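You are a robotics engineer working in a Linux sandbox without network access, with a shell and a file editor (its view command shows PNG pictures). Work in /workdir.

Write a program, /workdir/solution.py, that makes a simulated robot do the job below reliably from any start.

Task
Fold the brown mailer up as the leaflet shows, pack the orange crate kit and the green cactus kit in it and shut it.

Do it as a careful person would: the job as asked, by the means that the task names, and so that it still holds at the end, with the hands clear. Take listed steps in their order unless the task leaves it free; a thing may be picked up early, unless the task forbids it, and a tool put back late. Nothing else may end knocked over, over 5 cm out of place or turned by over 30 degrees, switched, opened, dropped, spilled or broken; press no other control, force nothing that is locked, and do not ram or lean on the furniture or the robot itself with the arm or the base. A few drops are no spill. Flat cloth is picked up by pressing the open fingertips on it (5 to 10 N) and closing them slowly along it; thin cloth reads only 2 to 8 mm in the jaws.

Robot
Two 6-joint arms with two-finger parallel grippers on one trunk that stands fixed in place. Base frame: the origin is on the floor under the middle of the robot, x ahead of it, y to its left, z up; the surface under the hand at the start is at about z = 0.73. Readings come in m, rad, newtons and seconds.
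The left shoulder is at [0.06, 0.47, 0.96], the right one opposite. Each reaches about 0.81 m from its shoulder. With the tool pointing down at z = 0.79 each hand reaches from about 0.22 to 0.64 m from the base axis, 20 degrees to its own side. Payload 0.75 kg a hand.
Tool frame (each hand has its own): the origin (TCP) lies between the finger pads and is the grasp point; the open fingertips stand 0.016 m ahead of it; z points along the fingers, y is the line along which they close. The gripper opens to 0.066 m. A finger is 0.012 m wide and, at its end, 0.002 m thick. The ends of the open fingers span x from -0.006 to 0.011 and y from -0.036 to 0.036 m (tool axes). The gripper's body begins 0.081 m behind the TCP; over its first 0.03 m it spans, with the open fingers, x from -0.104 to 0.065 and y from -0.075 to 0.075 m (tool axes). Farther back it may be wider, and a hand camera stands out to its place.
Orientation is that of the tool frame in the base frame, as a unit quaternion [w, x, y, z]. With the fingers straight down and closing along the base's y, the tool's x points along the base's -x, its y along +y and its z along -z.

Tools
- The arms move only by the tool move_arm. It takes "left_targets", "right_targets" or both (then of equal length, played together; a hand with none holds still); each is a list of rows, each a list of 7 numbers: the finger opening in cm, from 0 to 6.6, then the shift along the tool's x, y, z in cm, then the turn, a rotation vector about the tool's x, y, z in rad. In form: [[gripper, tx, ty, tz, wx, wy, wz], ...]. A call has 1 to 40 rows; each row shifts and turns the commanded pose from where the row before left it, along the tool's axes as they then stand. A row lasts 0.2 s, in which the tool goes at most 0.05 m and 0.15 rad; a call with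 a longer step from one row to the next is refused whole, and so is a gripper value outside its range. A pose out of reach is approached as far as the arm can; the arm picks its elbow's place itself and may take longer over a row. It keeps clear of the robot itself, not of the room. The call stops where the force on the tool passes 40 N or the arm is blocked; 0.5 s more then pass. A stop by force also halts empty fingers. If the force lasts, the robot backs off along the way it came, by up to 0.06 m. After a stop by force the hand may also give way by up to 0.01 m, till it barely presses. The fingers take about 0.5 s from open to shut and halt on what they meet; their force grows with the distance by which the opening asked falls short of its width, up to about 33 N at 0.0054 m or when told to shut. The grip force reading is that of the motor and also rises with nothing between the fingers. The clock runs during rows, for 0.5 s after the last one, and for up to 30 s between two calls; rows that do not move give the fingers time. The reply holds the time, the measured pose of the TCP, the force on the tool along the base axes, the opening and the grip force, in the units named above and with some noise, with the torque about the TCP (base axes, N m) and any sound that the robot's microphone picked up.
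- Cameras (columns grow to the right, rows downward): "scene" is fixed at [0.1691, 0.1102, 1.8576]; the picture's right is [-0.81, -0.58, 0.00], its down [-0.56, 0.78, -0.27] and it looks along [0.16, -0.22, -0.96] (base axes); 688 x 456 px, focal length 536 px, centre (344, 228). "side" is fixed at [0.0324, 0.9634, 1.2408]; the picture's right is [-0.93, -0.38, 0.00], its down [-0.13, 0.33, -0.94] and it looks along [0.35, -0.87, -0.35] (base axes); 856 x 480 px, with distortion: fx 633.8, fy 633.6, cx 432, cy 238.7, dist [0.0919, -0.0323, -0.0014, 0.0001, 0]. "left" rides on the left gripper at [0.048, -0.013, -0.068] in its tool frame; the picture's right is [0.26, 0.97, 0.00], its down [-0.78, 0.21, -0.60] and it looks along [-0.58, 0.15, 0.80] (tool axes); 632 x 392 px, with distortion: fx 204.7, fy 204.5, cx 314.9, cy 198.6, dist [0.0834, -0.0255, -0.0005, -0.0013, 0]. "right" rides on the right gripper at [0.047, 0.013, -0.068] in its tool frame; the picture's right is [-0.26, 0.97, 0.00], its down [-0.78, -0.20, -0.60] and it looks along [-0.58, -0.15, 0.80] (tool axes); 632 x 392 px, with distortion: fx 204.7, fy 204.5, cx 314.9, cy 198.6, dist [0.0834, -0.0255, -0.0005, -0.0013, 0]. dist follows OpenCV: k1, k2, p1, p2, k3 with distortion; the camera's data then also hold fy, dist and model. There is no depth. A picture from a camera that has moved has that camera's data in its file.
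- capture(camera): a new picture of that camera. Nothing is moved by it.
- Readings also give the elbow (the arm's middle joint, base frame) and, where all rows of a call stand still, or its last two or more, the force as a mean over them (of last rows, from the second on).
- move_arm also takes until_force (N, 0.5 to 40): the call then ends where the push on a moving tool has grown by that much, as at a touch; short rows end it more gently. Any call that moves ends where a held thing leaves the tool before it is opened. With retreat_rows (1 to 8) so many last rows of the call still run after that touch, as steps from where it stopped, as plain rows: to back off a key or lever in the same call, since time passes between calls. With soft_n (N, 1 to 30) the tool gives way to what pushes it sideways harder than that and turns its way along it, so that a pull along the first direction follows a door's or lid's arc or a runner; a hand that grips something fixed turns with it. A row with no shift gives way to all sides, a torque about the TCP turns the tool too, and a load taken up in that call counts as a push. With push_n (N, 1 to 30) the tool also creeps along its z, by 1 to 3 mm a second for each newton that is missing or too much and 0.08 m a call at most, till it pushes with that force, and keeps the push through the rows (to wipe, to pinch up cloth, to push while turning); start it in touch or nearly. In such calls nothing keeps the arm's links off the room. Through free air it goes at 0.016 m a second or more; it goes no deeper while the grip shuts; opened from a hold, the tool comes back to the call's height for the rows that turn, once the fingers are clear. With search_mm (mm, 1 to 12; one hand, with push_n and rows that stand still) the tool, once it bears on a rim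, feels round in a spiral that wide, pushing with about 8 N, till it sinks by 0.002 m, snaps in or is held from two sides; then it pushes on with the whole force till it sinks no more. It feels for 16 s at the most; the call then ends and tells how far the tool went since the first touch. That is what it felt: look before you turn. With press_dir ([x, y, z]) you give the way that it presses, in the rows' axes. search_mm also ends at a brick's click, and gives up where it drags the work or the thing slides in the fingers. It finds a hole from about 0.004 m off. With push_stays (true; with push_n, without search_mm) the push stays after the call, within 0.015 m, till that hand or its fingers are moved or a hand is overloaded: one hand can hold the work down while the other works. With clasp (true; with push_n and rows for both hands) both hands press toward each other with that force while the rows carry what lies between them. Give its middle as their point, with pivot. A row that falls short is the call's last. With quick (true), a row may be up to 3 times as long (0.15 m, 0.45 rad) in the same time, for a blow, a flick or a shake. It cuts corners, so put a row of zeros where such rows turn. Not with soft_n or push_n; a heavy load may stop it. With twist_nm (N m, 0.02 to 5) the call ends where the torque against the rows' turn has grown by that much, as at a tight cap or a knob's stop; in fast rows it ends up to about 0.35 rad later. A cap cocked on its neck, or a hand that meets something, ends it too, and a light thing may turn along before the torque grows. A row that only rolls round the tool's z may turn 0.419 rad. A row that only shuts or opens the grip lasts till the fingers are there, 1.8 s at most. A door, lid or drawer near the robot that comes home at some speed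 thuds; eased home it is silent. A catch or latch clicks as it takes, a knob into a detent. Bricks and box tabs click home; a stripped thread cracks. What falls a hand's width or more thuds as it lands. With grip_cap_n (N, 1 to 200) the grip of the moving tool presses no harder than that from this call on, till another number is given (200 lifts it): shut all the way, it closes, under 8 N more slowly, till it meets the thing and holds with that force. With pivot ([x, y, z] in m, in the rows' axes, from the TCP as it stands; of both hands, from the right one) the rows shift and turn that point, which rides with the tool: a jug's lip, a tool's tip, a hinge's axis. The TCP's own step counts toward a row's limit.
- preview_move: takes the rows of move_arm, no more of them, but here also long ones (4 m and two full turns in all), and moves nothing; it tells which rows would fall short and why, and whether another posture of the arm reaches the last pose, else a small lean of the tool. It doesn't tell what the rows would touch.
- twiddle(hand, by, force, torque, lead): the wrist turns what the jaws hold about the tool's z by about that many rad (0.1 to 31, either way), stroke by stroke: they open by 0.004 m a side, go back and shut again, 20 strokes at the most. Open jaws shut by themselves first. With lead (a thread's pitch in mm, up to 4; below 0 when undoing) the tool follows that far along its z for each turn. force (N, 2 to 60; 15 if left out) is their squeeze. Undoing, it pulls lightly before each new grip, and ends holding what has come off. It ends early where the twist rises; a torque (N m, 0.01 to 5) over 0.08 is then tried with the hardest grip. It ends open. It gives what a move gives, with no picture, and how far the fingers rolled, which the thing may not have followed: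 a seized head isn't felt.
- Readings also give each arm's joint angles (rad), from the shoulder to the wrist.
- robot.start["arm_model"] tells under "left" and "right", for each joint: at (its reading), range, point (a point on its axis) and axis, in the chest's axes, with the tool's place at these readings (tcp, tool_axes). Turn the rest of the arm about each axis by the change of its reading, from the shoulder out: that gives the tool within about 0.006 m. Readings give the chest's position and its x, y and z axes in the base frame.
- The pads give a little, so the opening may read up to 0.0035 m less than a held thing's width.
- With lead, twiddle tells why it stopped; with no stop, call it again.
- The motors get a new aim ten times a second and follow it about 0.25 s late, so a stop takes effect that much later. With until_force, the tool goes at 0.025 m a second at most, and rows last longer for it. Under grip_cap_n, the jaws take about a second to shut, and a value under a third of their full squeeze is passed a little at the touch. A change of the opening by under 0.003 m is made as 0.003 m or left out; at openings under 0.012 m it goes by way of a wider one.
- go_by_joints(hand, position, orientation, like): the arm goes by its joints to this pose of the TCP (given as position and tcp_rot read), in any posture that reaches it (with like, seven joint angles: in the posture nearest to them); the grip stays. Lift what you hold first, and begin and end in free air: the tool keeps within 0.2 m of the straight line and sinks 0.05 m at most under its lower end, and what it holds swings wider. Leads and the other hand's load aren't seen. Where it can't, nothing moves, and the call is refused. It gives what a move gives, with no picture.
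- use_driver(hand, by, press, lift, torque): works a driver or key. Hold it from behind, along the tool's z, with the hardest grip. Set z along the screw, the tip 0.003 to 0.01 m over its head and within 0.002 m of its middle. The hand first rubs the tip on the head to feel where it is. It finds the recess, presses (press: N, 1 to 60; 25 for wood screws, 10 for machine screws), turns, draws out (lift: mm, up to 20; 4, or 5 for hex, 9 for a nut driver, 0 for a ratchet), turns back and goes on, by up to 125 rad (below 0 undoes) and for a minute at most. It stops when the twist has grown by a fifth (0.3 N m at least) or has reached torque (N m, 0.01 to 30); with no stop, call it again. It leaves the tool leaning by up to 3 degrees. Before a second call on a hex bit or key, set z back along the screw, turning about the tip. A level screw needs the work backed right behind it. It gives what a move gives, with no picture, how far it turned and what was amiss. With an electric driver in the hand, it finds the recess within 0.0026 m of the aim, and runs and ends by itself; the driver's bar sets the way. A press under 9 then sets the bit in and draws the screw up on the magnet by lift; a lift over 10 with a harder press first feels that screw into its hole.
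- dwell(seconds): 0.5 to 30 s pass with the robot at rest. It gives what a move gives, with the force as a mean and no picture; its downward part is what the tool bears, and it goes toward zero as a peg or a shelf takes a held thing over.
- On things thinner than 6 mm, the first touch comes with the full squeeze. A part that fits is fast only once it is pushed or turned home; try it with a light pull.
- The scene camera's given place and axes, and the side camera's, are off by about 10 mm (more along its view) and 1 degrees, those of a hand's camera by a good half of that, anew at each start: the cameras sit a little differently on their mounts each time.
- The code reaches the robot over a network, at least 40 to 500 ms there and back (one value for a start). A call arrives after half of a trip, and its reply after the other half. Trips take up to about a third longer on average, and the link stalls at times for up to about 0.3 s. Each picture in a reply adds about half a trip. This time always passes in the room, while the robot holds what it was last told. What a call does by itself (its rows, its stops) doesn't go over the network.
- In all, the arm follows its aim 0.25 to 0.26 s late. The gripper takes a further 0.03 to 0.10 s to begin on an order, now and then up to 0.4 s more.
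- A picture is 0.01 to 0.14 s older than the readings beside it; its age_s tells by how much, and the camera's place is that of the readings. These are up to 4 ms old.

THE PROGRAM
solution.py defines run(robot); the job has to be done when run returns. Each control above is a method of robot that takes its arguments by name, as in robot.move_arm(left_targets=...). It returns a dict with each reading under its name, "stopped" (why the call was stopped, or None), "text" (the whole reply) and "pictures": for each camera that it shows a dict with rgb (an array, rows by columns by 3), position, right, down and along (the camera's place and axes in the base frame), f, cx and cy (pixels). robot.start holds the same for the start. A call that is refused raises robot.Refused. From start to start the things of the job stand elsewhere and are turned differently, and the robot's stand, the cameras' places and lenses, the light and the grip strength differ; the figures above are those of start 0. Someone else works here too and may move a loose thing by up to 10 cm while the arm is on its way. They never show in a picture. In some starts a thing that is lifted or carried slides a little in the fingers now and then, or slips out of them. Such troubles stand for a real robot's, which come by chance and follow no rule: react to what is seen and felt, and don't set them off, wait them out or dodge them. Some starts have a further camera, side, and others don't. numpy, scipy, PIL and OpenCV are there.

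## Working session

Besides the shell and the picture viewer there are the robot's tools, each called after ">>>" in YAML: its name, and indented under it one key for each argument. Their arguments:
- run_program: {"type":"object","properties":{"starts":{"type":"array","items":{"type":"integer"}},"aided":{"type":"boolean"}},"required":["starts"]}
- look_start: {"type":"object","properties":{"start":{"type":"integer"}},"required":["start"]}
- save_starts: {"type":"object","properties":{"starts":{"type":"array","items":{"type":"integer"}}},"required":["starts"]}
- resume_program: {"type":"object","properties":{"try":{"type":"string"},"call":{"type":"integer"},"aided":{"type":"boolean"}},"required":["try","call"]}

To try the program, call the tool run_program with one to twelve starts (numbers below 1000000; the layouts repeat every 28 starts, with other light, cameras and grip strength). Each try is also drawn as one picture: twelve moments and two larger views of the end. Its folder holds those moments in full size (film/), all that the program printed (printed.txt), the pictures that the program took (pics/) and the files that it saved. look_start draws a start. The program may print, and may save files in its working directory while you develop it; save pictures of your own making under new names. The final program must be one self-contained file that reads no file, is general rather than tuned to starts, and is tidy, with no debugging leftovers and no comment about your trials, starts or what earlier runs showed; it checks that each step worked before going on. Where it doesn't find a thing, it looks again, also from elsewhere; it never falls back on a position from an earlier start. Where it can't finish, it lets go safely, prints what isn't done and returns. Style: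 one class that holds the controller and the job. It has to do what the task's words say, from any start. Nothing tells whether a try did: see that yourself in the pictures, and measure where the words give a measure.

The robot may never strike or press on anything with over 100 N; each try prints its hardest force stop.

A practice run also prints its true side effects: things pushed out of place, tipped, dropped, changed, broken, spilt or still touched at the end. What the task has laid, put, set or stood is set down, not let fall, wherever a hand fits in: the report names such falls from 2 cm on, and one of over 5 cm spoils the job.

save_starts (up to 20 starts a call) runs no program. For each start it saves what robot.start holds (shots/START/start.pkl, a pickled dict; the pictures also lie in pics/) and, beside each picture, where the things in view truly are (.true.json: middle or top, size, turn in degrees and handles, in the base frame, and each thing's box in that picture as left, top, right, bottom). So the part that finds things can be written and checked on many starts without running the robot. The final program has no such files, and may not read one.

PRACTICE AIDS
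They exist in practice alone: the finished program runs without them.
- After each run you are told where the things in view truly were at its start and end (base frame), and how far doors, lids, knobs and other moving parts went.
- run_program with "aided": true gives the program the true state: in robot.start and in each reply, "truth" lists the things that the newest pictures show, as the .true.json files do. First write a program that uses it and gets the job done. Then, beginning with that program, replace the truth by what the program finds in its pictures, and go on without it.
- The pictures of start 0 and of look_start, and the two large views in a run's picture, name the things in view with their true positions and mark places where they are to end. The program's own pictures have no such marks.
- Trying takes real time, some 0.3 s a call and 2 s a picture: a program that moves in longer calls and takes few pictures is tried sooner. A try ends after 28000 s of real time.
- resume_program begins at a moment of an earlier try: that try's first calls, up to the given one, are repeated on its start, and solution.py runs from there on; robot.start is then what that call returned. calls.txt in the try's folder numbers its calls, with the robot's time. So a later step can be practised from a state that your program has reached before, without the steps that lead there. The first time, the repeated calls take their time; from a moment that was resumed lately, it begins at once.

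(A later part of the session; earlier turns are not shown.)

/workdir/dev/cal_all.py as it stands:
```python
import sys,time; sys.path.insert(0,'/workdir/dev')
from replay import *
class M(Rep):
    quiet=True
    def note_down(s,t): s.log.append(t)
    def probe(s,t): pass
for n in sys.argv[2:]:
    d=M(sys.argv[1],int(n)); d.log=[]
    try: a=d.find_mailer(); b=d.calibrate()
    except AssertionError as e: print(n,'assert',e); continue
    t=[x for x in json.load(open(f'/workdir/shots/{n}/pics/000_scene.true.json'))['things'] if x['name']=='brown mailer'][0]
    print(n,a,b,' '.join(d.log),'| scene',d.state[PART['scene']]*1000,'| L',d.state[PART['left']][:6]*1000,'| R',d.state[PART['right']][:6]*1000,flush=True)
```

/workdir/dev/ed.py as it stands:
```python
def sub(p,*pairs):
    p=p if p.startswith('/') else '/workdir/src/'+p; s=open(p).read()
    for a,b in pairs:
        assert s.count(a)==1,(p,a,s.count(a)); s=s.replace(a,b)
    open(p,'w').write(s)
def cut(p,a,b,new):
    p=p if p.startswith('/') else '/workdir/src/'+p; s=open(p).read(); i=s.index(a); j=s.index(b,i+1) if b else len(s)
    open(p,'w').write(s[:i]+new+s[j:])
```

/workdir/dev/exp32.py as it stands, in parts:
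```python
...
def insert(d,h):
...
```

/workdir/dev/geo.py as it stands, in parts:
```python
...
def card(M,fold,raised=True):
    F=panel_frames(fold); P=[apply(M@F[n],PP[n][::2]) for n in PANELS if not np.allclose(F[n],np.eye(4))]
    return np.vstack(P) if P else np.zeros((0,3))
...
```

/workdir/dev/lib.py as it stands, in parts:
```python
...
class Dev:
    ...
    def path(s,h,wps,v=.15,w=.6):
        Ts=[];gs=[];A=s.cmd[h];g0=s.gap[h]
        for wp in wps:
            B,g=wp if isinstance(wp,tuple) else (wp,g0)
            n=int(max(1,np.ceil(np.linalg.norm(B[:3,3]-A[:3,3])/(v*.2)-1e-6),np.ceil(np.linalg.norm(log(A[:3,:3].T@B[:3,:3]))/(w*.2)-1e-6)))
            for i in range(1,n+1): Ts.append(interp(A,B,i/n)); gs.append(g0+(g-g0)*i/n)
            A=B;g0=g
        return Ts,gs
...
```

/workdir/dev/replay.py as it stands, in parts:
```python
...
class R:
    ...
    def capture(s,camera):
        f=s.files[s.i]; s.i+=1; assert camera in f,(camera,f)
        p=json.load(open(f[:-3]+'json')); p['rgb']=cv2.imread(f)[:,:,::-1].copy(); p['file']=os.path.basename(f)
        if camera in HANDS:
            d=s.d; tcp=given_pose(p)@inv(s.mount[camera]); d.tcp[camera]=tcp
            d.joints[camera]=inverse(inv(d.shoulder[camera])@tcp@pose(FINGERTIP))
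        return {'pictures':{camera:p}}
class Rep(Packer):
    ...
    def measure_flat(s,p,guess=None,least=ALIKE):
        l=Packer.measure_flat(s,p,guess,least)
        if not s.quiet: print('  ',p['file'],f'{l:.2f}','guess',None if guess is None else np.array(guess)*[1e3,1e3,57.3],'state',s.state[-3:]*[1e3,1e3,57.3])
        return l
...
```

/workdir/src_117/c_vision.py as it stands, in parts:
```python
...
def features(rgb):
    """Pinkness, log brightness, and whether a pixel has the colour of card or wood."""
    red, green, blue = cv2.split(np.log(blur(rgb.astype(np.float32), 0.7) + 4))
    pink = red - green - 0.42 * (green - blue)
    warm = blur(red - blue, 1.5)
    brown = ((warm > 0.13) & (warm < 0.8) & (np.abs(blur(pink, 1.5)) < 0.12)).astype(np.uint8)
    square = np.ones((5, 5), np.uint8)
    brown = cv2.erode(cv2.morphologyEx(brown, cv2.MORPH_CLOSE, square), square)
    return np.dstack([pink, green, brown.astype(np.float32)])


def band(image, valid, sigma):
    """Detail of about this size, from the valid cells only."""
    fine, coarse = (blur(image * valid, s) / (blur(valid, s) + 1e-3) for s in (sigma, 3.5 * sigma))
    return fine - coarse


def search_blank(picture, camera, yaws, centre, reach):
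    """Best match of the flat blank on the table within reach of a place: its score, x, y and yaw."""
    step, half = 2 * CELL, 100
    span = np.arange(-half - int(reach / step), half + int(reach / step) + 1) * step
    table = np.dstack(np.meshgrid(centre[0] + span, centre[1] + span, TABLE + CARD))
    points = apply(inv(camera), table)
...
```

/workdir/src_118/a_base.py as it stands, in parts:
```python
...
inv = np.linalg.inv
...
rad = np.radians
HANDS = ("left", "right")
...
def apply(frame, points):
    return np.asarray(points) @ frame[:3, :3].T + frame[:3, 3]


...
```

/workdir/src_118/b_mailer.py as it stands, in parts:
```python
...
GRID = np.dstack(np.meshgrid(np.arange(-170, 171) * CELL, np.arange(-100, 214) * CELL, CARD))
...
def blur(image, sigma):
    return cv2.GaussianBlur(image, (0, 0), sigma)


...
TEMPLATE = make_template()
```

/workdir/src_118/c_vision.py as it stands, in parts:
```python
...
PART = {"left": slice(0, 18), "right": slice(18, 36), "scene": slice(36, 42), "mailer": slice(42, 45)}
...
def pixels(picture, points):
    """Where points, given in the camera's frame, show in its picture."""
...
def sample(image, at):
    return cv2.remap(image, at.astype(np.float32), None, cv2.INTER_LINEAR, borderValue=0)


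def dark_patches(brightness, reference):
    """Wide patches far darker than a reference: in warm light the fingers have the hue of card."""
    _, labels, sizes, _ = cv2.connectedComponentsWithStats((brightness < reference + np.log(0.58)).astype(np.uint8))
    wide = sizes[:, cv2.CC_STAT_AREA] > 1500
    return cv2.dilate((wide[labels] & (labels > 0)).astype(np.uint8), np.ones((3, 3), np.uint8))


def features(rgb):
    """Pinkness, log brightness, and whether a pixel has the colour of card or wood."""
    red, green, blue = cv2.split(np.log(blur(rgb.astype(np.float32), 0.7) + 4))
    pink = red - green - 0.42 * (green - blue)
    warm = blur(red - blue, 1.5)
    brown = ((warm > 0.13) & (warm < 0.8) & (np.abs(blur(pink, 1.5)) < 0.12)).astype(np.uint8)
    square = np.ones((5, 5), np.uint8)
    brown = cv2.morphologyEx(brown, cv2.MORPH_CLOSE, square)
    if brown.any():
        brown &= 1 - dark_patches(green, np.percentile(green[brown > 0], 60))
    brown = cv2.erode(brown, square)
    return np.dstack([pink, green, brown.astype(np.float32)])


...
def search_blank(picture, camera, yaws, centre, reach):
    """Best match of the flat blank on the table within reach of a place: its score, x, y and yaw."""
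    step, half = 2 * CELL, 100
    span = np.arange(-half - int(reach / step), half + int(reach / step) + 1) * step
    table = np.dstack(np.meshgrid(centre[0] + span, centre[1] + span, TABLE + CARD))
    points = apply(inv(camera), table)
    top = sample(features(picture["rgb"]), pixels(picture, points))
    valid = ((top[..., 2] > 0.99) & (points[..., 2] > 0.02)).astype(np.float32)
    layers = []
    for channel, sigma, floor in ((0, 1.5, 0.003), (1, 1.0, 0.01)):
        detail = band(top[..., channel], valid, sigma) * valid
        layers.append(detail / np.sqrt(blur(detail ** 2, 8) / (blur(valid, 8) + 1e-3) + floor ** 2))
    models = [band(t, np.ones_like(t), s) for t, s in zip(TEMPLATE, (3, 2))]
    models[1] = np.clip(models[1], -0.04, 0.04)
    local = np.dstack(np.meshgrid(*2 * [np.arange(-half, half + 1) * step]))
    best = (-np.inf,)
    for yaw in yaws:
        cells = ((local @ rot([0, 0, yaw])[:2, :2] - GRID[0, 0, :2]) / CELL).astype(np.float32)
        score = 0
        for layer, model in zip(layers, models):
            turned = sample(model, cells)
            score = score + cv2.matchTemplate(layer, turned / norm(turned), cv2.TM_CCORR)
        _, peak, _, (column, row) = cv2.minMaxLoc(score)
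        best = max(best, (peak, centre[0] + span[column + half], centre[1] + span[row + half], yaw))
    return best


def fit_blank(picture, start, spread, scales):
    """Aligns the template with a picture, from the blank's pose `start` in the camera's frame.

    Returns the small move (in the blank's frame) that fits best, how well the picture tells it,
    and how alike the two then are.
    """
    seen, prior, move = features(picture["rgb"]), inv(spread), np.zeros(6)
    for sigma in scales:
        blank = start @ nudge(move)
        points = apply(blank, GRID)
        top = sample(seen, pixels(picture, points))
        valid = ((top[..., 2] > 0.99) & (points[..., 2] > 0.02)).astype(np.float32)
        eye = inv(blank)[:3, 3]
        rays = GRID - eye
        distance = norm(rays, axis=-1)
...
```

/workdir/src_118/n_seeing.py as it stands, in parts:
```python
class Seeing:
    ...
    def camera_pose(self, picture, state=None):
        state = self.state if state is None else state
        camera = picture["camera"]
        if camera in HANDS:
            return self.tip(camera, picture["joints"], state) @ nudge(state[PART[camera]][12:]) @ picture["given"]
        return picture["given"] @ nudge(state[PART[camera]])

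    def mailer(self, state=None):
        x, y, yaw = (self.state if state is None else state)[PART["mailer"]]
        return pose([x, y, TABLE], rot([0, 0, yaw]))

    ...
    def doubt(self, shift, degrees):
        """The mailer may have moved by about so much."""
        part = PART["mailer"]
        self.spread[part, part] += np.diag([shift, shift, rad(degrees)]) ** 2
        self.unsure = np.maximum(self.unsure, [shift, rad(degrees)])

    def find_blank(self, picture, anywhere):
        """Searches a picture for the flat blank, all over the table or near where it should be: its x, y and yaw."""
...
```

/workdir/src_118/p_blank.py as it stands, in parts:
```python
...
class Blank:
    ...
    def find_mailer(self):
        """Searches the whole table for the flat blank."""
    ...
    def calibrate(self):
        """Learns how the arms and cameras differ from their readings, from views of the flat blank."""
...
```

```bash
cd /workdir; cat > dev/cal2.py <<'E'
import sys,time; sys.path.insert(0,'/workdir/dev')
from replay import *
class M(Rep):
    def note_down(s,t): pass
    def probe(s,t): pass
d=M('120',int(sys.argv[1])); print(d.find_mailer(), d.calibrate())
for h in ('left','right','scene'): print(h,d.state[PART[h]]*1000)
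E
(python3 dev/cal2.py 332 > /tmp/a.txt 2>&1 & python3 dev/cal2.py 333 > /tmp/b.txt 2>&1; wait); cat /tmp/a.txt /tmp/b.txt
```

```text
   002_scene.png 0.46 guess None state [ 441.7 -214.8 -117.7]
   003_scene.png 0.46 guess [ 441.7 -214.8 -117.7] state [ 443.4 -215.  -117.7]
   006_right.png 0.65 guess [ 452.4 -203.  -122.2] state [ 455.8 -217.5 -117.4]
   010_right.png 0.77 guess None state [ 453.7 -217.8 -117.6]
   013_right.png 0.76 guess None state [ 453.6 -218.5 -117.6]
   017_right.png 0.78 guess None state [ 453.6 -217.6 -117.7]
   020_right.png 0.79 guess None state [ 453.5 -217.8 -117.8]
   024_right.png 0.68 guess None state [ 453.4 -218.1 -117.7]
   005_left.png 0.42 guess [ 447.4 -191.1 -117.7] state [ 453.3 -213.5 -117.6]
   008_left.png 0.59 guess None state [ 453.5 -212.7 -117.5]
   012_left.png 0.60 guess None state [ 453.9 -213.  -117.6]
   016_left.png 0.57 guess None state [ 453.7 -213.1 -117.5]
   019_left.png 0.71 guess None state [ 453.6 -213.2 -117.5]
   023_left.png 0.53 guess None state [ 453.7 -213.5 -117.5]
True True
left [-13.1   0.3  -4.7  20.5 -26.2   6.4  -0.8  -3.8   0.1  -2.5   3.7  -0.1   0.8   1.8   0.    3.4   2.9   2.2]
right [ 15.5  -2.1   0.3 -65.3   8.2 -10.1  -0.9   3.6  -1.8  -1.7   0.4   0.1   1.9  -4.3  -0.    0.5   0.1  -2. ]
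scene [-4.4 -2.5 12.9 -5.8 -5.5 -1.3]
   002_scene.png 0.04 guess None state [ 748. -425.  -36.]
   003_left.png 0.09 guess None state [ 310. -170.  -87.]
   004_right.png 0.58 guess None state [ 456.4 -199.9 -170.3]
   005_scene.png 0.22 guess [ 406.  -128.7 -179.2] state [ 446.9 -183.3 -167.7]
   008_right.png 0.68 guess [ 464.9 -189.3 -167.7] state [ 463.9 -187.4 -171. ]
   012_right.png 0.77 guess None state [ 463.4 -187.  -170.9]
   015_right.png 0.79 guess None state [ 463.  -186.4 -170.7]
   019_right.png 0.76 guess None state [ 463.1 -186.5 -170.7]
   024_right.png 0.81 guess None state [ 462.2 -185.9 -170.6]
   027_right.png 0.73 guess None state [ 462.3 -185.6 -170.4]
   007_left.png 0.65 guess [ 474.3 -182.6 -171.9] state [ 464.3 -189.2 -170.7]
   011_left.png 0.52 guess None state [ 464.1 -189.8 -170.7]
   014_left.png 0.55 guess None state [ 465.5 -190.6 -171. ]
   018_left.png 0.48 guess None state [ 465.6 -190.8 -171.1]
   023_left.png 0.77 guess None state [ 465.7 -190.6 -171.1]
   026_left.png 0.66 guess None state [ 465.7 -190.6 -171.1]
True True
left [ 12.5   0.2  -0.3 -45.9  -8.5  14.7  -0.6   0.8   1.2   1.9  -2.3   0.1   0.9  -1.3   5.7   4.    4.   -1.2]
right [  7.3   0.6  -3.1 -26.1  -5.9  21.2  -1.7   2.9  -0.2  -3.6   1.2   0.1  -4.4  -4.3   2.8  -4.9   9.8  -2.5]
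scene [ 13.1 -10.5   4.7  24.2  30.5  -0.3]
```

```bash
cd /workdir; python3 - <<'E'
import sys; sys.path.insert(0,'dev')
from ed import *
cut('c_vision.py','def dark_patches(','def features(','')
sub('c_vision.py',
('''    brown = cv2.morphologyEx(brown, cv2.MORPH_CLOSE, square)
    if brown.any():
        brown &= 1 - dark_patches(green, np.percentile(green[brown > 0], 60))
    brown = cv2.erode(brown, square)
    return np.dstack([pink, green, brown.astype(np.float32)])
''','''    brown = cv2.erode(cv2.morphologyEx(brown, cv2.MORPH_CLOSE, square), square)
    return np.dstack([pink, green, brown.astype(np.float32)])


def table_features(picture):
    """The features, without a hand camera's own dark fingers: in warm light they have the hue of card."""
    seen = features(picture["rgb"])
    brightness, brown = seen[..., 1], seen[..., 2] > 0
    if picture["camera"] in HANDS and brown.any():
        dark = brightness < np.percentile(brightness[brown], 60) + np.log(0.58)
        _, labels, sizes, _ = cv2.connectedComponentsWithStats(dark.astype(np.uint8))
        fingers = dark & (sizes[labels, cv2.CC_STAT_AREA] > 1500)
        seen[..., 2] *= 1 - cv2.dilate(fingers.astype(np.uint8), np.ones((7, 7), np.uint8))
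    return seen
'''),
('sample(features(picture["rgb"]), pixels','sample(table_features(picture), pixels'),
('seen, prior, move = features(picture["rgb"]),','seen, prior, move = table_features(picture),'))
E
python3 dev/build.py; python3 dev/final.py
cat > /tmp/s333.py <<'E'
import sys; sys.path.insert(0,'/workdir/dev')
from replay import *
d=Rep('120',333); p=d.capture('scene'); d.state[PART['mailer']]=d.find_blank(p,True); d.doubt(0.03,5); d.measure_flat(p)
E
(python3 /tmp/s333.py > /tmp/a.txt 2>&1 & python3 dev/cal_all.py 117 318 > /tmp/b.txt 2>&1; wait); cat /tmp/a.txt /tmp/b.txt; python3 -c "import solution"
```

```text
   002_scene.png 0.04 guess None state [ 748. -425.  -36.]
318 True True s0.44 r0.47 r0.58 r0.53 r0.46 r0.67 r0.71 l0.64 l0.69 l0.74 l0.66 l0.77 l0.76 | scene [ 3.4  5.  -2.2  7.  10.1  7.1] | L [  32.8   -0.2   -2.2 -136.6  -20.9  -17.1] | R [ -6.5   1.1   3.4 -13.7 -16.4  44. ]
```

```bash
cd /workdir; cat > /tmp/s333.py <<'E'
import sys; sys.path.insert(0,'/workdir/dev')
from replay import *
d=Rep('120',333); p=d.capture('scene'); d.state[PART['mailer']]=0.465,-0.191,rad(-171)
at=pixels(p,apply(inv(d.camera_pose(p))@d.mailer(),GRID)); on=TEMPLATE[0]>0.5
r,g,b=cv2.split(np.log(blur(p['rgb'].astype(np.float32),0.7)+4))
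for n,im in (('warm',blur(r-b,1.5)),('pink',blur(r-g-0.42*(g-b),1.5)),('mask',features(p['rgb'])[...,2])):
    t=sample(im,at); print(n,np.percentile(t[on],[5,25,50,75,95]).round(2).tolist(),np.percentile(t[~on],[5,25,50,75,95]).round(2).tolist())
d.doubt(0.01,2); d.measure_flat(p); d.measure_flat(p,d.find_blank(p,False))
E
python3 /tmp/s333.py
```

```text
warm [0.71, 0.73, 0.75, 0.76, 0.8] [0.37, 0.7, 0.74, 0.78, 0.83]
pink [0.15, 0.16, 0.16, 0.17, 0.18] [0.1, 0.13, 0.13, 0.14, 0.15]
mask [0.0, 0.0, 0.0, 0.0, 0.0] [0.0, 0.0, 0.0, 0.0, 0.0]
   002_scene.png 0.00 guess None state [ 465. -191. -171.]
   002_scene.png 0.47 guess [ 405. -128. -180.] state [ 456.7 -179.6 -171.3]
```

```bash
cd /workdir; python3 - <<'E'
import sys; sys.path.insert(0,'dev')
from ed import *
sub('c_vision.py',
('''    warm = blur(red - blue, 1.5)
    brown = ((warm > 0.13) & (warm < 0.8) & (np.abs(blur(pink, 1.5)) < 0.12)).astype(np.uint8)
''','''    warm, tint = blur(red - blue, 1.5), blur(pink, 1.5)
    wood = (warm > 0.13) & (green > np.percentile(green, 40))
    usual_warm, usual_tint = (np.median(np.append(layer[wood], 0)) for layer in (warm, tint))
    cast = usual_tint - np.clip(usual_tint, -0.03, 0.03)
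    brown = ((warm > 0.13) & (warm < max(0.8, usual_warm + 0.2)) & (np.abs(tint - cast) < 0.12)).astype(np.uint8)
'''),
('has the colour of card or wood."""','has the colour of card or wood in this camera\'s cast."""'))
E
python3 dev/build.py; python3 dev/final.py
(python3 /tmp/s333.py > /tmp/a.txt 2>&1; python3 dev/cal_all.py 120 332 >> /tmp/a.txt 2>&1; python3 dev/cal_all.py 117 314 >> /tmp/a.txt 2>&1) & python3 dev/cal_all.py 117 318 308 312 > /tmp/b.txt 2>&1; wait; cut -c1-170 /tmp/a.txt /tmp/b.txt; python3 -c "import solution"; cp solution.py solution_121.py
```

```text
warm [0.71, 0.73, 0.75, 0.76, 0.8] [0.37, 0.7, 0.74, 0.78, 0.83]
pink [0.15, 0.16, 0.16, 0.17, 0.18] [0.1, 0.13, 0.13, 0.14, 0.15]
mask [1.0, 1.0, 1.0, 1.0, 1.0] [0.0, 1.0, 1.0, 1.0, 1.0]
   002_scene.png 0.43 guess None state [ 467.3 -192.4 -171.8]
   002_scene.png 0.43 guess [ 467.3 -192.4 -171.8] state [ 468.1 -193.  -171.8]
332 True True s0.45 r0.65 r0.77 r0.76 r0.78 r0.79 r0.68 l0.42 l0.59 l0.60 l0.57 l0.71 l0.53 | scene [-5.4 -1.6 12.8 -5.2 -4.8 -1.8] | L [-13.2   0.3  -4.7  20.5 -26.2   6
314 True True s0.18 r0.68 r0.78 r0.75 r0.68 r0.85 r0.75 l0.68 l0.73 l0.72 l0.67 l0.80 l0.73 s0.18 | scene [  3.6   0.5 -14.1   1.9   6.8   1.8] | L [ -3.4   1.8  -7.4  -7
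318 True True s0.44 r0.47 r0.58 r0.53 r0.46 r0.67 r0.71 l0.64 l0.69 l0.74 l0.66 l0.77 l0.76 | scene [ 3.4  5.  -2.2  7.  10.1  7.1] | L [  32.8   -0.2   -2.2 -136.6  -20.
308 True True s0.29 r0.78 r0.80 r0.80 r0.75 r0.82 r0.78 l0.72 l0.69 l0.62 l0.60 l0.19 l0.41 l0.21 | scene [  8.6   5.8  -6.9  -0.8   7.5 -11.8] | L [-7.7 -1.4  0.5 62.  -
312 True True s0.32 r0.75 r0.81 r0.78 r0.79 r0.79 r0.75 l0.53 l0.61 l0.61 l0.60 l0.29 l0.32 | scene [ 1.1  4.1 10.9 10.1  2.4 -7. ] | L [-12.9  -0.5  -3.   18.2  32.6   3
```

>>> run_program:
  starts: [336,337,338,339,340,341,342]

```text
start 336: the program ran to its end; ended at 1181 s after 622 calls; force stops 1, the hardest at 40 N; side effects: none; picture: runs/122_start336/film.png
truly, at the start (base frame, m): brown mailer middle [0.333, -0.262, 0.731], turned -72.0 degrees; orange crate kit middle [0.326, 0.1, 0.738], turned 3.0 degrees; brown mailer inside top [0.337, -0.261, 0.733], turned -72.0 degrees; green cactus kit middle [0.512, -0.007, 0.739], turned -73.0 degrees; plant shelf board middle [0.425, 0.574, 0.734], turned -89.0 degrees; plant shelf board middle [0.486, 0.574, 0.734], turned -91.0 degrees; brown mailer right outer wall middle [0.37, -0.376, 0.731], turned to -0.0 degrees (shut 90.0, open 0.0); brown mailer right wall top middle [0.381, -0.409, 0.731], turned to 0.0 degrees (shut 90.0, open 0.0); brown mailer right inner wall middle [0.391, -0.442, 0.731], turned to 0.0 degrees (shut 90.0, open 0.0); brown mailer right back ear middle [0.45, -0.34, 0.731], turned to 0.0 degrees (shut 90.0, open 0.0); plant shelf board middle [0.547, 0.574, 0.734], turned -90.0 degrees; brown mailer right front ear middle [0.285, -0.393, 0.731], turned to -0.0 degrees (shut 90.0, open 0.0); brown mailer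 back wall middle [0.417, -0.235, 0.731], turned to -0.0 degrees (shut 90.0, open 0.0); brown mailer right lid wing middle [0.531, -0.304, 0.731], turned to 0.0 degrees (shut 90.0, open 0.0); brown mailer front wall middle [0.25, -0.289, 0.731], turned to 0.0 degrees (shut 90.0, open 0.0); bare slate base middle [0.487, 0.4, 0.738], turned -90.0 degrees
truly, at the end (base frame, m): brown mailer middle [0.366, -0.031, 0.731], turned -90.0 degrees; orange crate kit middle [0.372, -0.063, 0.741], turned 1.0 degrees; brown mailer inside top [0.37, -0.031, 0.733], turned -90.0 degrees; green cactus kit middle [0.371, -0.001, 0.742], turned -1.0 degrees; brown mailer right wall top middle [0.366, -0.116, 0.795], turned to 81.3 degrees (shut 90.0, open 0.0); brown mailer left wall top middle [0.366, 0.054, 0.795], turned to 82.1 degrees (shut 90.0, open 0.0); brown mailer right outer wall middle [0.366, -0.12, 0.763], turned to 89.6 degrees (shut 90.0, open 0.0); brown mailer left outer wall middle [0.366, 0.057, 0.763], turned to 89.6 degrees (shut 90.0, open 0.0); brown mailer right inner wall middle [0.366, -0.113, 0.765], turned to 98.0 degrees (shut 90.0, open 0.0); brown mailer right lid wing middle [0.366, -0.107, 0.769], turned to 92.9 degrees (shut 90.0, open 0.0); brown mailer left lid wing middle [0.367, 0.045, 0.769], turned to 91.5 degrees (shut 90.0, open 0.0); brown mailer left inner wall middle [0.366, 0.05, 0.764], turned to 97.1 degrees (shut 90.0, open 0.0); brown mailer right front ear middle [0.334, -0.116, 0.762], turned to 89.5 degrees (shut 90.0, open 0.0); pink-potted cactus middle [0.43, 0.215, 0.753], turned -81.0 degrees; brown mailer left front ear middle [0.334, 0.054, 0.762], turned to 89.5 degrees (shut 90.0, open 0.0); brown mailer right back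 ear middle [0.396, -0.116, 0.761], turned to 89.5 degrees (shut 90.0, open 0.0)
truly, parts that move: brown mailer right outer wall turns from 90 (shut) to 0 (open) degrees: -0 at the start, -0 to 90.4 on the way, 89.6 at the end; brown mailer right wall top turns from 90 (shut) to 0 (open) degrees: 0 at the start, -0.9 to 99.3 on the way, 81.3 at the end; brown mailer right inner wall turns from 90 (shut) to 0 (open) degrees: 0 at the start, -0.2 to 109.1 on the way, 98 at the end; brown mailer right back ear turns from 90 (shut) to 0 (open) degrees: 0 at the start, -0.5 to 164.4 on the way, 89.5 at the end; brown mailer right front ear turns from 90 (shut) to 0 (open) degrees: -0 at the start, -71.5 to 172 on the way, 89.5 at the end; brown mailer back wall turns from 90 (shut) to 0 (open) degrees: -0 at the start, -0.1 to 134.3 on the way, 91.2 at the end; brown mailer right lid wing turns from 90 (shut) to 0 (open) degrees: 0 at the start, -2.5 to 172 on the way, 92.9 at the end; brown mailer front wall turns from 90 (shut) to 0 (open) degrees: 0 at the start, 0 to 159.2 on the way, 89.2 at the end

start 337: the program ran to its end; ended at 1012 s after 671 calls; force stops 0; side effects: none; picture: runs/122_start337/film.png
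truly, at the start (base frame, m): brown mailer middle [0.398, -0.201, 0.731], turned -36.0 degrees; orange crate kit middle [0.574, 0.127, 0.738], turned 65.0 degrees; brown mailer inside top [0.401, -0.198, 0.733], turned -36.0 degrees; green cactus kit middle [0.332, 0.078, 0.739], turned 34.0 degrees; brown mailer left lid wing middle [0.419, -0.001, 0.731], turned to 0.0 degrees (shut 90.0, open 0.0); brown mailer right front ear middle [0.437, -0.336, 0.731], turned to -0.0 degrees (shut 90.0, open 0.0); brown mailer left back ear middle [0.36, -0.066, 0.731], turned to 0.0 degrees (shut 90.0, open 0.0); brown mailer right outer wall middle [0.496, -0.271, 0.731], turned to -0.0 degrees (shut 90.0, open 0.0); pink-potted cactus middle [0.43, 0.215, 0.753], turned -81.0 degrees; brown mailer front wall middle [0.347, -0.272, 0.731], turned to 0.0 degrees (shut 90.0, open 0.0); brown mailer right wall top middle [0.524, -0.292, 0.731], turned to 0.0 degrees (shut 90.0, open 0.0); brown mailer right inner wall middle [0.552, -0.312, 0.731], turned to 0.0 degrees (shut 90.0, open 0.0); brown mailer left inner wall middle [0.245, -0.09, 0.731], turned to 0.0 degrees (shut 90.0, open 0.0); brown mailer left wall top middle [0.273, -0.11, 0.731], turned to 0.0 degrees (shut 90.0, open 0.0); brown mailer left outer wall middle [0.301, -0.131, 0.731], turned to -0.0 degrees (shut 90.0, open 0.0); blue-potted cactus middle [0.49, 0.215, 0.745], turned -63.0 degrees
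truly, at the end (base frame, m): brown mailer middle [0.373, -0.021, 0.731], turned -90.0 degrees; orange crate kit middle [0.381, -0.051, 0.741], turned 0.0 degrees; brown mailer inside top [0.377, -0.021, 0.733], turned -90.0 degrees; green cactus kit middle [0.379, 0.007, 0.742], turned 179.0 degrees; brown mailer right wall top middle [0.373, -0.106, 0.795], turned to 80.8 degrees (shut 90.0, open 0.0); brown mailer left wall top middle [0.373, 0.064, 0.795], turned to 80.8 degrees (shut 90.0, open 0.0); brown mailer right outer wall middle [0.373, -0.109, 0.763], turned to 89.6 degrees (shut 90.0, open 0.0); brown mailer left outer wall middle [0.373, 0.068, 0.763], turned to 89.6 degrees (shut 90.0, open 0.0); pink-potted cactus middle [0.43, 0.215, 0.753], turned -81.0 degrees; brown mailer right lid wing middle [0.373, -0.098, 0.769], turned to 90.0 degrees (shut 90.0, open 0.0); brown mailer right inner wall middle [0.373, -0.102, 0.765], turned to 98.5 degrees (shut 90.0, open 0.0); brown mailer left lid wing middle [0.374, 0.056, 0.769], turned to 91.2 degrees (shut 90.0, open 0.0); brown mailer left inner wall middle [0.373, 0.061, 0.765], turned to 98.4 degrees (shut 90.0, open 0.0); brown mailer left front ear middle [0.341, 0.064, 0.762], turned to 89.5 degrees (shut 90.0, open 0.0); brown mailer right back ear middle [0.403, -0.106, 0.761], turned to 89.5 degrees (shut 90.0, open 0.0); brown mailer right front ear middle [0.341, -0.106, 0.762], turned to 89.5 degrees (shut 90.0, open 0.0)
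truly, parts that move: brown mailer left lid wing turns from 90 (shut) to 0 (open) degrees: 0 at the start, -4.4 to 172 on the way, 91.2 at the end; brown mailer right front ear turns from 90 (shut) to 0 (open) degrees: -0 at the start, -75.2 to 164.6 on the way, 89.5 at the end; brown mailer left back ear turns from 90 (shut) to 0 (open) degrees: 0 at the start, -0.5 to 162.8 on the way, 89.5 at the end; brown mailer right outer wall turns from 90 (shut) to 0 (open) degrees: -0 at the start, -0 to 90.4 on the way, 89.6 at the end; brown mailer front wall turns from 90 (shut) to 0 (open) degrees: 0 at the start, 0 to 160.3 on the way, 89.2 at the end; brown mailer right wall top turns from 90 (shut) to 0 (open) degrees: 0 at the start, -0.6 to 99.2 on the way, 80.8 at the end; brown mailer right inner wall turns from 90 (shut) to 0 (open) degrees: 0 at the start, -0.2 to 109 on the way, 98.5 at the end; brown mailer left inner wall turns from 90 (shut) to 0 (open) degrees: 0 at the start, 0 to 107.8 on the way, 98.4 at the end

start 338: the program ran to its end; ended at 1159 s after 615 calls; force stops 0; side effects: none; picture: runs/122_start338/film.png
truly, at the start (base frame, m): brown mailer middle [0.281, -0.129, 0.731], turned -99.0 degrees; orange crate kit middle [0.437, 0.089, 0.738], turned -139.0 degrees; brown mailer inside top [0.285, -0.129, 0.733], turned -99.0 degrees; green cactus kit middle [0.575, 0.108, 0.739], turned -94.0 degrees; brown mailer left inner wall middle [0.312, 0.058, 0.731], turned to 0.0 degrees (shut 90.0, open 0.0); brown mailer left wall top middle [0.306, 0.024, 0.731], turned to 0.0 degrees (shut 90.0, open 0.0); brown mailer left outer wall middle [0.3, -0.01, 0.731], turned to -0.0 degrees (shut 90.0, open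 0.0); brown mailer left back ear middle [0.384, -0.034, 0.731], turned to 0.0 degrees (shut 90.0, open 0.0); brown mailer left front ear middle [0.213, -0.006, 0.731], turned to -0.0 degrees (shut 90.0, open 0.0); brown mailer right back ear middle [0.349, -0.251, 0.731], turned to 0.0 degrees (shut 90.0, open 0.0); brown mailer back wall middle [0.368, -0.143, 0.731], turned to -0.0 degrees (shut 90.0, open 0.0); brown mailer right lid wing middle [0.438, -0.256, 0.731], turned to 0.0 degrees (shut 90.0, open 0.0); brown mailer right outer wall middle [0.262, -0.247, 0.731], turned to -0.0 degrees (shut 90.0, open 0.0); brown mailer lid middle [0.453, -0.157, 0.731], turned to -0.0 degrees (shut 90.0, open 0.0); brown mailer right wall top middle [0.256, -0.281, 0.731], turned to 0.0 degrees (shut 90.0, open 0.0); brown mailer left lid wing middle [0.47, -0.058, 0.731], turned to 0.0 degrees (shut 90.0, open 0.0)
truly, at the end (base frame, m): brown mailer middle [0.371, -0.018, 0.731], turned -88.0 degrees; orange crate kit middle [0.376, -0.05, 0.741], turned 2.0 degrees; brown mailer inside top [0.375, -0.018, 0.733], turned -88.0 degrees; green cactus kit middle [0.376, 0.01, 0.742], turned -179.0 degrees; brown mailer right wall top middle [0.373, -0.103, 0.795], turned to 80.5 degrees (shut 90.0, open 0.0); brown mailer left wall top middle [0.369, 0.067, 0.795], turned to 81.3 degrees (shut 90.0, open 0.0); brown mailer right outer wall middle [0.374, -0.106, 0.763], turned to 89.6 degrees (shut 90.0, open 0.0); brown mailer left outer wall middle [0.369, 0.071, 0.763], turned to 89.6 degrees (shut 90.0, open 0.0); brown mailer right lid wing middle [0.374, -0.094, 0.769], turned to 91.8 degrees (shut 90.0, open 0.0); brown mailer right inner wall middle [0.373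, -0.099, 0.765], turned to 98.7 degrees (shut 90.0, open 0.0); brown mailer left lid wing middle [0.37, 0.059, 0.769], turned to 90.4 degrees (shut 90.0, open 0.0); brown mailer left inner wall middle [0.369, 0.064, 0.765], turned to 97.9 degrees (shut 90.0, open 0.0); brown mailer right front ear middle [0.342, -0.104, 0.762], turned to 89.5 degrees (shut 90.0, open 0.0); brown mailer right back ear middle [0.404, -0.102, 0.761], turned to 89.5 degrees (shut 90.0, open 0.0); brown mailer left front ear middle [0.337, 0.066, 0.762], turned to 89.5 degrees (shut 90.0, open 0.0); brown mailer left back ear middle [0.4, 0.068, 0.761], turned to 89.5 degrees (shut 90.0, open 0.0)
truly, parts that move: brown mailer left inner wall turns from 90 (shut) to 0 (open) degrees: 0 at the start, -50.7 to 109.2 on the way, 97.9 at the end; brown mailer left wall top turns from 90 (shut) to 0 (open) degrees: 0 at the start, -13.9 to 99.2 on the way, 81.3 at the end; brown mailer left outer wall turns from 90 (shut) to 0 (open) degrees: -0 at the start, -0 to 90.6 on the way, 89.6 at the end; brown mailer left back ear turns from 90 (shut) to 0 (open) degrees: 0 at the start, -1.5 to 163.2 on the way, 89.5 at the end; brown mailer left front ear turns from 90 (shut) to 0 (open) degrees: -0 at the start, -76.4 to 164.9 on the way, 89.5 at the end; brown mailer right back ear turns from 90 (shut) to 0 (open) degrees: 0 at the start, -1.5 to 165.2 on the way, 89.5 at the end; brown mailer back wall turns from 90 (shut) to 0 (open) degrees: -0 at the start, -0.1 to 135.2 on the way, 91.2 at the end; brown mailer right lid wing turns from 90 (shut) to 0 (open) degrees: 0 at the start, -2.8 to 172 on the way, 91.8 at the end

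start 339: the program ran to its end; ended at 1170 s after 640 calls; force stops 0; side effects: none; picture: runs/122_start339/film.png
truly, at the start (base frame, m): brown mailer middle [0.319, -0.123, 0.731], turned -95.0 degrees; orange crate kit middle [0.583, 0.101, 0.738], turned -137.0 degrees; brown mailer inside top [0.323, -0.123, 0.733], turned -95.0 degrees; green cactus kit middle [0.458, 0.105, 0.739], turned 73.0 degrees; brown mailer left inner wall middle [0.335, 0.065, 0.731], turned to 0.0 degrees (shut 90.0, open 0.0); pink-potted cactus middle [0.48, 0.265, 0.753], turned -81.0 degrees; brown mailer left wall top middle [0.332, 0.031, 0.731], turned to 0.0 degrees (shut 90.0, open 0.0); brown mailer left outer wall middle [0.329, -0.004, 0.731], turned to -0.0 degrees (shut 90.0, open 0.0); brown mailer left back ear middle [0.415, -0.021, 0.731], turned to 0.0 degrees (shut 90.0, open 0.0); brown mailer front wall middle [0.232, -0.116, 0.731], turned to 0.0 degrees (shut 90.0, open 0.0); brown mailer back wall middle [0.407, -0.131, 0.731], turned to -0.0 degrees (shut 90.0, open 0.0); brown mailer right outer wall middle [0.309, -0.243, 0.731], turned to -0.0 degrees (shut 90.0, open 0.0); blue-potted cactus middle [0.54, 0.265, 0.745], turned -63.0 degrees; red-potted cactus middle [0.48, 0.325, 0.745], turned -90.0 degrees; brown mailer right front ear middle [0.224, -0.225, 0.731], turned to -0.0 degrees (shut 90.0, open 0.0); brown mailer right back ear middle [0.396, -0.24, 0.731], turned to 0.0 degrees (shut 90.0, open 0.0)
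truly, at the end (base frame, m): brown mailer middle [0.364, -0.032, 0.731], turned -92.0 degrees; orange crate kit middle [0.371, -0.057, 0.741], turned -4.0 degrees; brown mailer inside top [0.368, -0.032, 0.733], turned -92.0 degrees; green cactus kit middle [0.368, -0.003, 0.742], turned -3.0 degrees; brown mailer right wall top middle [0.361, -0.117, 0.795], turned to 82.3 degrees (shut 90.0, open 0.0); brown mailer left wall top middle [0.366, 0.053, 0.795], turned to 83.8 degrees (shut 90.0, open 0.0); brown mailer right outer wall middle [0.361, -0.121, 0.763], turned to 89.6 degrees (shut 90.0, open 0.0); brown mailer right lid wing middle [0.362, -0.109, 0.769], turned to 91.2 degrees (shut 90.0, open 0.0); brown mailer left outer wall middle [0.367, 0.056, 0.763], turned to 89.6 degrees (shut 90.0, open 0.0); brown mailer right inner wall middle [0.361, -0.114, 0.764], turned to 97.0 degrees (shut 90.0, open 0.0); brown mailer left lid wing middle [0.367, 0.044, 0.769], turned to 91.8 degrees (shut 90.0, open 0.0); brown mailer right back ear middle [0.392, -0.118, 0.761], turned to 89.5 degrees (shut 90.0, open 0.0); brown mailer left inner wall middle [0.366, 0.049, 0.764], turned to 95.5 degrees (shut 90.0, open 0.0); brown mailer right front ear middle [0.329, -0.116, 0.762], turned to 89.5 degrees (shut 90.0, open 0.0); brown mailer left front ear middle [0.335, 0.054, 0.762], turned to 89.5 degrees (shut 90.0, open 0.0); brown mailer left back ear middle [0.397, 0.052, 0.761], turned to 89.5 degrees (shut 90.0, open 0.0)
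truly, parts that move: brown mailer left inner wall turns from 90 (shut) to 0 (open) degrees: 0 at the start, -0.3 to 107.2 on the way, 95.5 at the end; brown mailer left wall top turns from 90 (shut) to 0 (open) degrees: 0 at the start, -0.5 to 98.2 on the way, 83.8 at the end; brown mailer left outer wall turns from 90 (shut) to 0 (open) degrees: -0 at the start, -0.1 to 90.4 on the way, 89.6 at the end; brown mailer left back ear turns from 90 (shut) to 0 (open) degrees: 0 at the start, -2.8 to 162.9 on the way, 89.5 at the end; brown mailer front wall turns from 90 (shut) to 0 (open) degrees: 0 at the start, 0 to 159.5 on the way, 89.2 at the end; brown mailer back wall turns from 90 (shut) to 0 (open) degrees: -0 at the start, -0 to 136 on the way, 91.2 at the end; brown mailer right outer wall turns from 90 (shut) to 0 (open) degrees: -0 at the start, -0.1 to 90.4 on the way, 89.6 at the end; brown mailer right front ear turns from 90 (shut) to 0 (open) degrees: -0 at the start, -72.6 to 168.9 on the way, 89.5 at the end

start 340: the program ran to its end; ended at 1194 s after 793 calls; force stops 2, the hardest at 40 N; side effects: none; picture: runs/122_start340/film.png
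truly, at the start (base frame, m): brown mailer middle [0.3, -0.251, 0.731], turned -121.0 degrees; orange crate kit middle [0.47, 0.141, 0.738], turned -37.0 degrees; brown mailer inside top [0.304, -0.253, 0.733], turned -121.0 degrees; green cactus kit middle [0.46, 0.008, 0.739], turned 84.0 degrees; pink-potted cactus middle [0.43, 0.215, 0.753], turned -81.0 degrees; brown mailer left inner wall middle [0.397, -0.088, 0.731], turned to 0.0 degrees (shut 90.0, open 0.0); brown mailer left wall top middle [0.379, -0.117, 0.731], turned to 0.0 degrees (shut 90.0, open 0.0); brown mailer left front ear middle [0.282, -0.112, 0.731], turned to -0.0 degrees (shut 90.0, open 0.0); blue-potted cactus middle [0.49, 0.215, 0.745], turned -63.0 degrees; brown mailer left outer wall middle [0.361, -0.147, 0.731], turned to -0.0 degrees (shut 90.0, open 0.0); red-potted cactus middle [0.43, 0.275, 0.745], turned -90.0 degrees; brown mailer lid middle [0.45, -0.339, 0.731], turned to -0.0 degrees (shut 90.0, open 0.0); brown mailer back wall middle [0.376, -0.295, 0.731], turned to -0.0 degrees (shut 90.0, open 0.0); brown mailer right lid wing middle [0.4, -0.426, 0.731], turned to 0.0 degrees (shut 90.0, open 0.0); white-potted cactus middle [0.55, 0.215, 0.749], turned -45.0 degrees; brown mailer right back ear middle [0.319, -0.389, 0.731], turned to 0.0 degrees (shut 90.0, open 0.0)
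truly, at the end (base frame, m): brown mailer middle [0.376, -0.017, 0.731], turned -91.0 degrees; orange crate kit middle [0.385, -0.047, 0.741], turned -180.0 degrees; brown mailer inside top [0.38, -0.017, 0.733], turned -91.0 degrees; green cactus kit middle [0.386, 0.014, 0.742], turned 179.0 degrees; brown mailer right wall top middle [0.375, -0.102, 0.795], turned to 81.3 degrees (shut 90.0, open 0.0); brown mailer left wall top middle [0.377, 0.068, 0.795], turned to 77.3 degrees (shut 90.0, open 0.0); brown mailer right outer wall middle [0.375, -0.106, 0.763], turned to 89.6 degrees (shut 90.0, open 0.0); pink-potted cactus middle [0.43, 0.215, 0.753], turned -81.0 degrees; brown mailer right lid wing middle [0.376, -0.094, 0.769], turned to 91.3 degrees (shut 90.0, open 0.0); brown mailer right inner wall middle [0.375, -0.099, 0.765], turned to 98.0 degrees (shut 90.0, open 0.0); brown mailer left outer wall middle [0.377, 0.071, 0.763], turned to 89.7 degrees (shut 90.0, open 0.0); brown mailer right back ear middle [0.405, -0.103, 0.761], turned to 89.5 degrees (shut 90.0, open 0.0); brown mailer right front ear middle [0.343, -0.102, 0.762], turned to 89.5 degrees (shut 90.0, open 0.0); brown mailer left lid wing middle [0.378, 0.06, 0.769], turned to 89.1 degrees (shut 90.0, open 0.0); brown mailer left inner wall middle [0.377, 0.064, 0.765], turned to 101.9 degrees (shut 90.0, open 0.0); brown mailer left front ear middle [0.345, 0.068, 0.762], turned to 89.5 degrees (shut 90.0, open 0.0)
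truly, parts that move: brown mailer left inner wall turns from 90 (shut) to 0 (open) degrees: 0 at the start, -0.2 to 107.2 on the way, 101.9 at the end; brown mailer left wall top turns from 90 (shut) to 0 (open) degrees: 0 at the start, -1.6 to 79.8 on the way, 77.3 at the end; brown mailer left front ear turns from 90 (shut) to 0 (open) degrees: -0 at the start, -75.2 to 165.1 on the way, 89.5 at the end; brown mailer left outer wall turns from 90 (shut) to 0 (open) degrees: -0 at the start, -0 to 90.4 on the way, 89.7 at the end; brown mailer lid turns from 90 (shut) to 0 (open) degrees: -0 at the start, -14.3 to 91.2 on the way, 91.2 at the end; brown mailer back wall turns from 90 (shut) to 0 (open) degrees: -0 at the start, -0.1 to 134.3 on the way, 91.2 at the end; brown mailer right lid wing turns from 90 (shut) to 0 (open) degrees: 0 at the start, -5.4 to 170.9 on the way, 91.3 at the end; brown mailer right back ear turns from 90 (shut) to 0 (open) degrees: 0 at the start, -0.3 to 165.1 on the way, 89.5 at the end
A try to fold the left side wall did not work: the side flap did not come up.
A try to fold the left side wall did not work: the side wall does not close.
A try to fold the left side wall did not work: the jaws missed the side flap.

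start 341: the program ran to its end; ended at 1034 s after 643 calls; force stops 0; side effects: none; picture: runs/122_start341/film.png
truly, at the start (base frame, m): brown mailer middle [0.316, -0.049, 0.731], turned -127.0 degrees; orange crate kit middle [0.605, 0.172, 0.738], turned -48.0 degrees; brown mailer inside top [0.319, -0.052, 0.733], turned -127.0 degrees; green cactus kit middle [0.594, 0.057, 0.739], turned -159.0 degrees; brown mailer back wall middle [0.386, -0.102, 0.731], turned to -0.0 degrees (shut 90.0, open 0.0); brown mailer right back ear middle [0.319, -0.189, 0.731], turned to 0.0 degrees (shut 90.0, open 0.0); brown mailer right outer wall middle [0.243, -0.145, 0.731], turned to -0.0 degrees (shut 90.0, open 0.0); brown mailer right wall top middle [0.222, -0.173, 0.731], turned to 0.0 degrees (shut 90.0, open 0.0); brown mailer right lid wing middle [0.395, -0.235, 0.731], turned to 0.0 degrees (shut 90.0, open 0.0); brown mailer lid middle [0.455, -0.154, 0.731], turned to -0.0 degrees (shut 90.0, open 0.0); brown mailer right inner wall middle [0.202, -0.2, 0.731], turned to 0.0 degrees (shut 90.0, open 0.0); brown mailer front wall middle [0.246, 0.004, 0.731], turned to 0.0 degrees (shut 90.0, open 0.0); brown mailer right front ear middle [0.18, -0.085, 0.731], turned to -0.0 degrees (shut 90.0, open 0.0); plant shelf board middle [0.425, 0.674, 0.734], turned -89.0 degrees; brown mailer left back ear middle [0.451, -0.014, 0.731], turned to 0.0 degrees (shut 90.0, open 0.0); brown mailer left outer wall middle [0.388, 0.047, 0.731], turned to -0.0 degrees (shut 90.0, open 0.0)
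truly, at the end (base frame, m): brown mailer middle [0.366, -0.013, 0.731], turned -91.0 degrees; orange crate kit middle [0.371, -0.045, 0.741], turned 0.0 degrees; brown mailer inside top [0.37, -0.013, 0.733], turned -91.0 degrees; green cactus kit middle [0.371, 0.017, 0.742], turned -1.0 degrees; brown mailer right wall top middle [0.364, -0.098, 0.795], turned to 81.0 degrees (shut 90.0, open 0.0); brown mailer left wall top middle [0.368, 0.072, 0.795], turned to 80.0 degrees (shut 90.0, open 0.0); brown mailer right outer wall middle [0.364, -0.101, 0.763], turned to 89.6 degrees (shut 90.0, open 0.0); brown mailer right inner wall middle [0.364, -0.094, 0.765], turned to 98.2 degrees (shut 90.0, open 0.0); brown mailer right lid wing middle [0.365, -0.089, 0.769], turned to 92.6 degrees (shut 90.0, open 0.0); brown mailer left outer wall middle [0.368, 0.076, 0.763], turned to 89.6 degrees (shut 90.0, open 0.0); brown mailer right back ear middle [0.394, -0.099, 0.761], turned to 89.5 degrees (shut 90.0, open 0.0); brown mailer left lid wing middle [0.368, 0.064, 0.769], turned to 90.6 degrees (shut 90.0, open 0.0); brown mailer left inner wall middle [0.368, 0.068, 0.765], turned to 99.2 degrees (shut 90.0, open 0.0); brown mailer left front ear middle [0.336, 0.073, 0.762], turned to 89.5 degrees (shut 90.0, open 0.0); brown mailer left back ear middle [0.398, 0.071, 0.761], turned to 89.5 degrees (shut 90.0, open 0.0); pink-potted cactus middle [0.43, 0.315, 0.753], turned -81.0 degrees
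truly, parts that move: brown mailer back wall turns from 90 (shut) to 0 (open) degrees: -0 at the start, -0.1 to 135.7 on the way, 91.2 at the end; brown mailer right back ear turns from 90 (shut) to 0 (open) degrees: 0 at the start, -2.3 to 162.5 on the way, 89.5 at the end; brown mailer right outer wall turns from 90 (shut) to 0 (open) degrees: -0 at the start, -0 to 90.4 on the way, 89.6 at the end; brown mailer right wall top turns from 90 (shut) to 0 (open) degrees: 0 at the start, -0.5 to 99.4 on the way, 81 at the end; brown mailer right lid wing turns from 90 (shut) to 0 (open) degrees: 0 at the start, -2.9 to 172 on the way, 92.6 at the end; brown mailer lid turns from 90 (shut) to 0 (open) degrees: -0 at the start, -17.2 to 91.2 on the way, 91.2 at the end; brown mailer right inner wall turns from 90 (shut) to 0 (open) degrees: 0 at the start, -0.2 to 107.7 on the way, 98.2 at the end; brown mailer front wall turns from 90 (shut) to 0 (open) degrees: 0 at the start, 0 to 159.6 on the way, 89.2 at the end

start 342: the program ran to its end; ended at 1006 s after 647 calls; force stops 0; side effects: none; picture: runs/122_start342/film.png
truly, at the start (base frame, m): brown mailer middle [0.299, 0.007, 0.731], turned -81.0 degrees; orange crate kit middle [0.54, 0.188, 0.738], turned 99.0 degrees; brown mailer inside top [0.303, 0.007, 0.733], turned -81.0 degrees; green cactus kit middle [0.645, 0.242, 0.739], turned -36.0 degrees; brown mailer right back ear middle [0.401, -0.089, 0.731], turned to 0.0 degrees (shut 90.0, open 0.0); brown mailer back wall middle [0.386, 0.02, 0.731], turned to -0.0 degrees (shut 90.0, open 0.0); brown mailer right outer wall middle [0.317, -0.112, 0.731], turned to -0.0 degrees (shut 90.0, open 0.0); brown mailer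 right wall top middle [0.322, -0.147, 0.731], turned to 0.0 degrees (shut 90.0, open 0.0); brown mailer right lid wing middle [0.487, -0.067, 0.731], turned to 0.0 degrees (shut 90.0, open 0.0); brown mailer right inner wall middle [0.327, -0.18, 0.731], turned to 0.0 degrees (shut 90.0, open 0.0); brown mailer right front ear middle [0.23, -0.115, 0.731], turned to -0.0 degrees (shut 90.0, open 0.0); brown mailer lid middle [0.472, 0.032, 0.731], turned to -0.0 degrees (shut 90.0, open 0.0); brown mailer front wall middle [0.212, -0.006, 0.731], turned to 0.0 degrees (shut 90.0, open 0.0); pink-potted cactus middle [0.48, 0.365, 0.753], turned -81.0 degrees; brown mailer left inner wall middle [0.271, 0.194, 0.731], turned to 0.0 degrees (shut 90.0, open 0.0); brown mailer left back ear middle [0.369, 0.128, 0.731], turned to 0.0 degrees (shut 90.0, open 0.0)
truly, at the end (base frame, m): brown mailer middle [0.363, -0.014, 0.731], turned -94.0 degrees; orange crate kit middle [0.37, -0.048, 0.741], turned 177.0 degrees; brown mailer inside top [0.367, -0.014, 0.733], turned -94.0 degrees; green cactus kit middle [0.373, 0.013, 0.742], turned -5.0 degrees; brown mailer right wall top middle [0.358, -0.099, 0.795], turned to 81.7 degrees (shut 90.0, open 0.0); brown mailer left wall top middle [0.369, 0.071, 0.795], turned to 80.4 degrees (shut 90.0, open 0.0); brown mailer right outer wall middle [0.358, -0.102, 0.763], turned to 89.6 degrees (shut 90.0, open 0.0); brown mailer left outer wall middle [0.369, 0.075, 0.763], turned to 89.6 degrees (shut 90.0, open 0.0); brown mailer right lid wing middle [0.359, -0.09, 0.769], turned to 90.2 degrees (shut 90.0, open 0.0); brown mailer right inner wall middle [0.358, -0.095, 0.765], turned to 97.6 degrees (shut 90.0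, open 0.0); brown mailer right back ear middle [0.389, -0.101, 0.761], turned to 89.5 degrees (shut 90.0, open 0.0); brown mailer left inner wall middle [0.368, 0.068, 0.765], turned to 98.9 degrees (shut 90.0, open 0.0); brown mailer left lid wing middle [0.369, 0.062, 0.769], turned to 91.8 degrees (shut 90.0, open 0.0); brown mailer left front ear middle [0.337, 0.073, 0.762], turned to 89.5 degrees (shut 90.0, open 0.0); brown mailer right front ear middle [0.326, -0.097, 0.762], turned to 89.5 degrees (shut 90.0, open 0.0); brown mailer left back ear middle [0.399, 0.069, 0.761], turned to 89.5 degrees (shut 90.0, open 0.0)
truly, parts that move: brown mailer right back ear turns from 90 (shut) to 0 (open) degrees: 0 at the start, -1.3 to 162.5 on the way, 89.5 at the end; brown mailer back wall turns from 90 (shut) to 0 (open) degrees: -0 at the start, -0 to 135 on the way, 91.2 at the end; brown mailer right outer wall turns from 90 (shut) to 0 (open) degrees: -0 at the start, -0 to 90.4 on the way, 89.6 at the end; brown mailer right wall top turns from 90 (shut) to 0 (open) degrees: 0 at the start, -1.6 to 99.4 on the way, 81.7 at the end; brown mailer right lid wing turns from 90 (shut) to 0 (open) degrees: 0 at the start, -2.9 to 172 on the way, 90.2 at the end; brown mailer right inner wall turns from 90 (shut) to 0 (open) degrees: 0 at the start, -0.1 to 107.4 on the way, 97.6 at the end; brown mailer right front ear turns from 90 (shut) to 0 (open) degrees: -0 at the start, -75.4 to 163.2 on the way, 89.5 at the end; brown mailer lid turns from 90 (shut) to 0 (open) degrees: -0 at the start, -18.2 to 91.2 on the way, 91.2 at the end
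```

```bash
cd /workdir; cmp solution.py solution_121.py && echo same; python3 - <<'E'
import cv2,numpy as np
t=[]
for n in (334,335,336,337,338,339,340,341,342):
    im=cv2.imread(f'runs/{120 if n<336 else 122}_start{n}/film.png'); c=cv2.resize(im[600:],(800,250)); cv2.putText(c,str(n),(5,25),0,0.9,(0,255,255),2); t.append(c)
t.append(t[0]*0)
cv2.imwrite('ends.png',np.vstack([np.hstack(t[i:i+2]) for i in range(0,10,2)]))
E
```

```text
same
```

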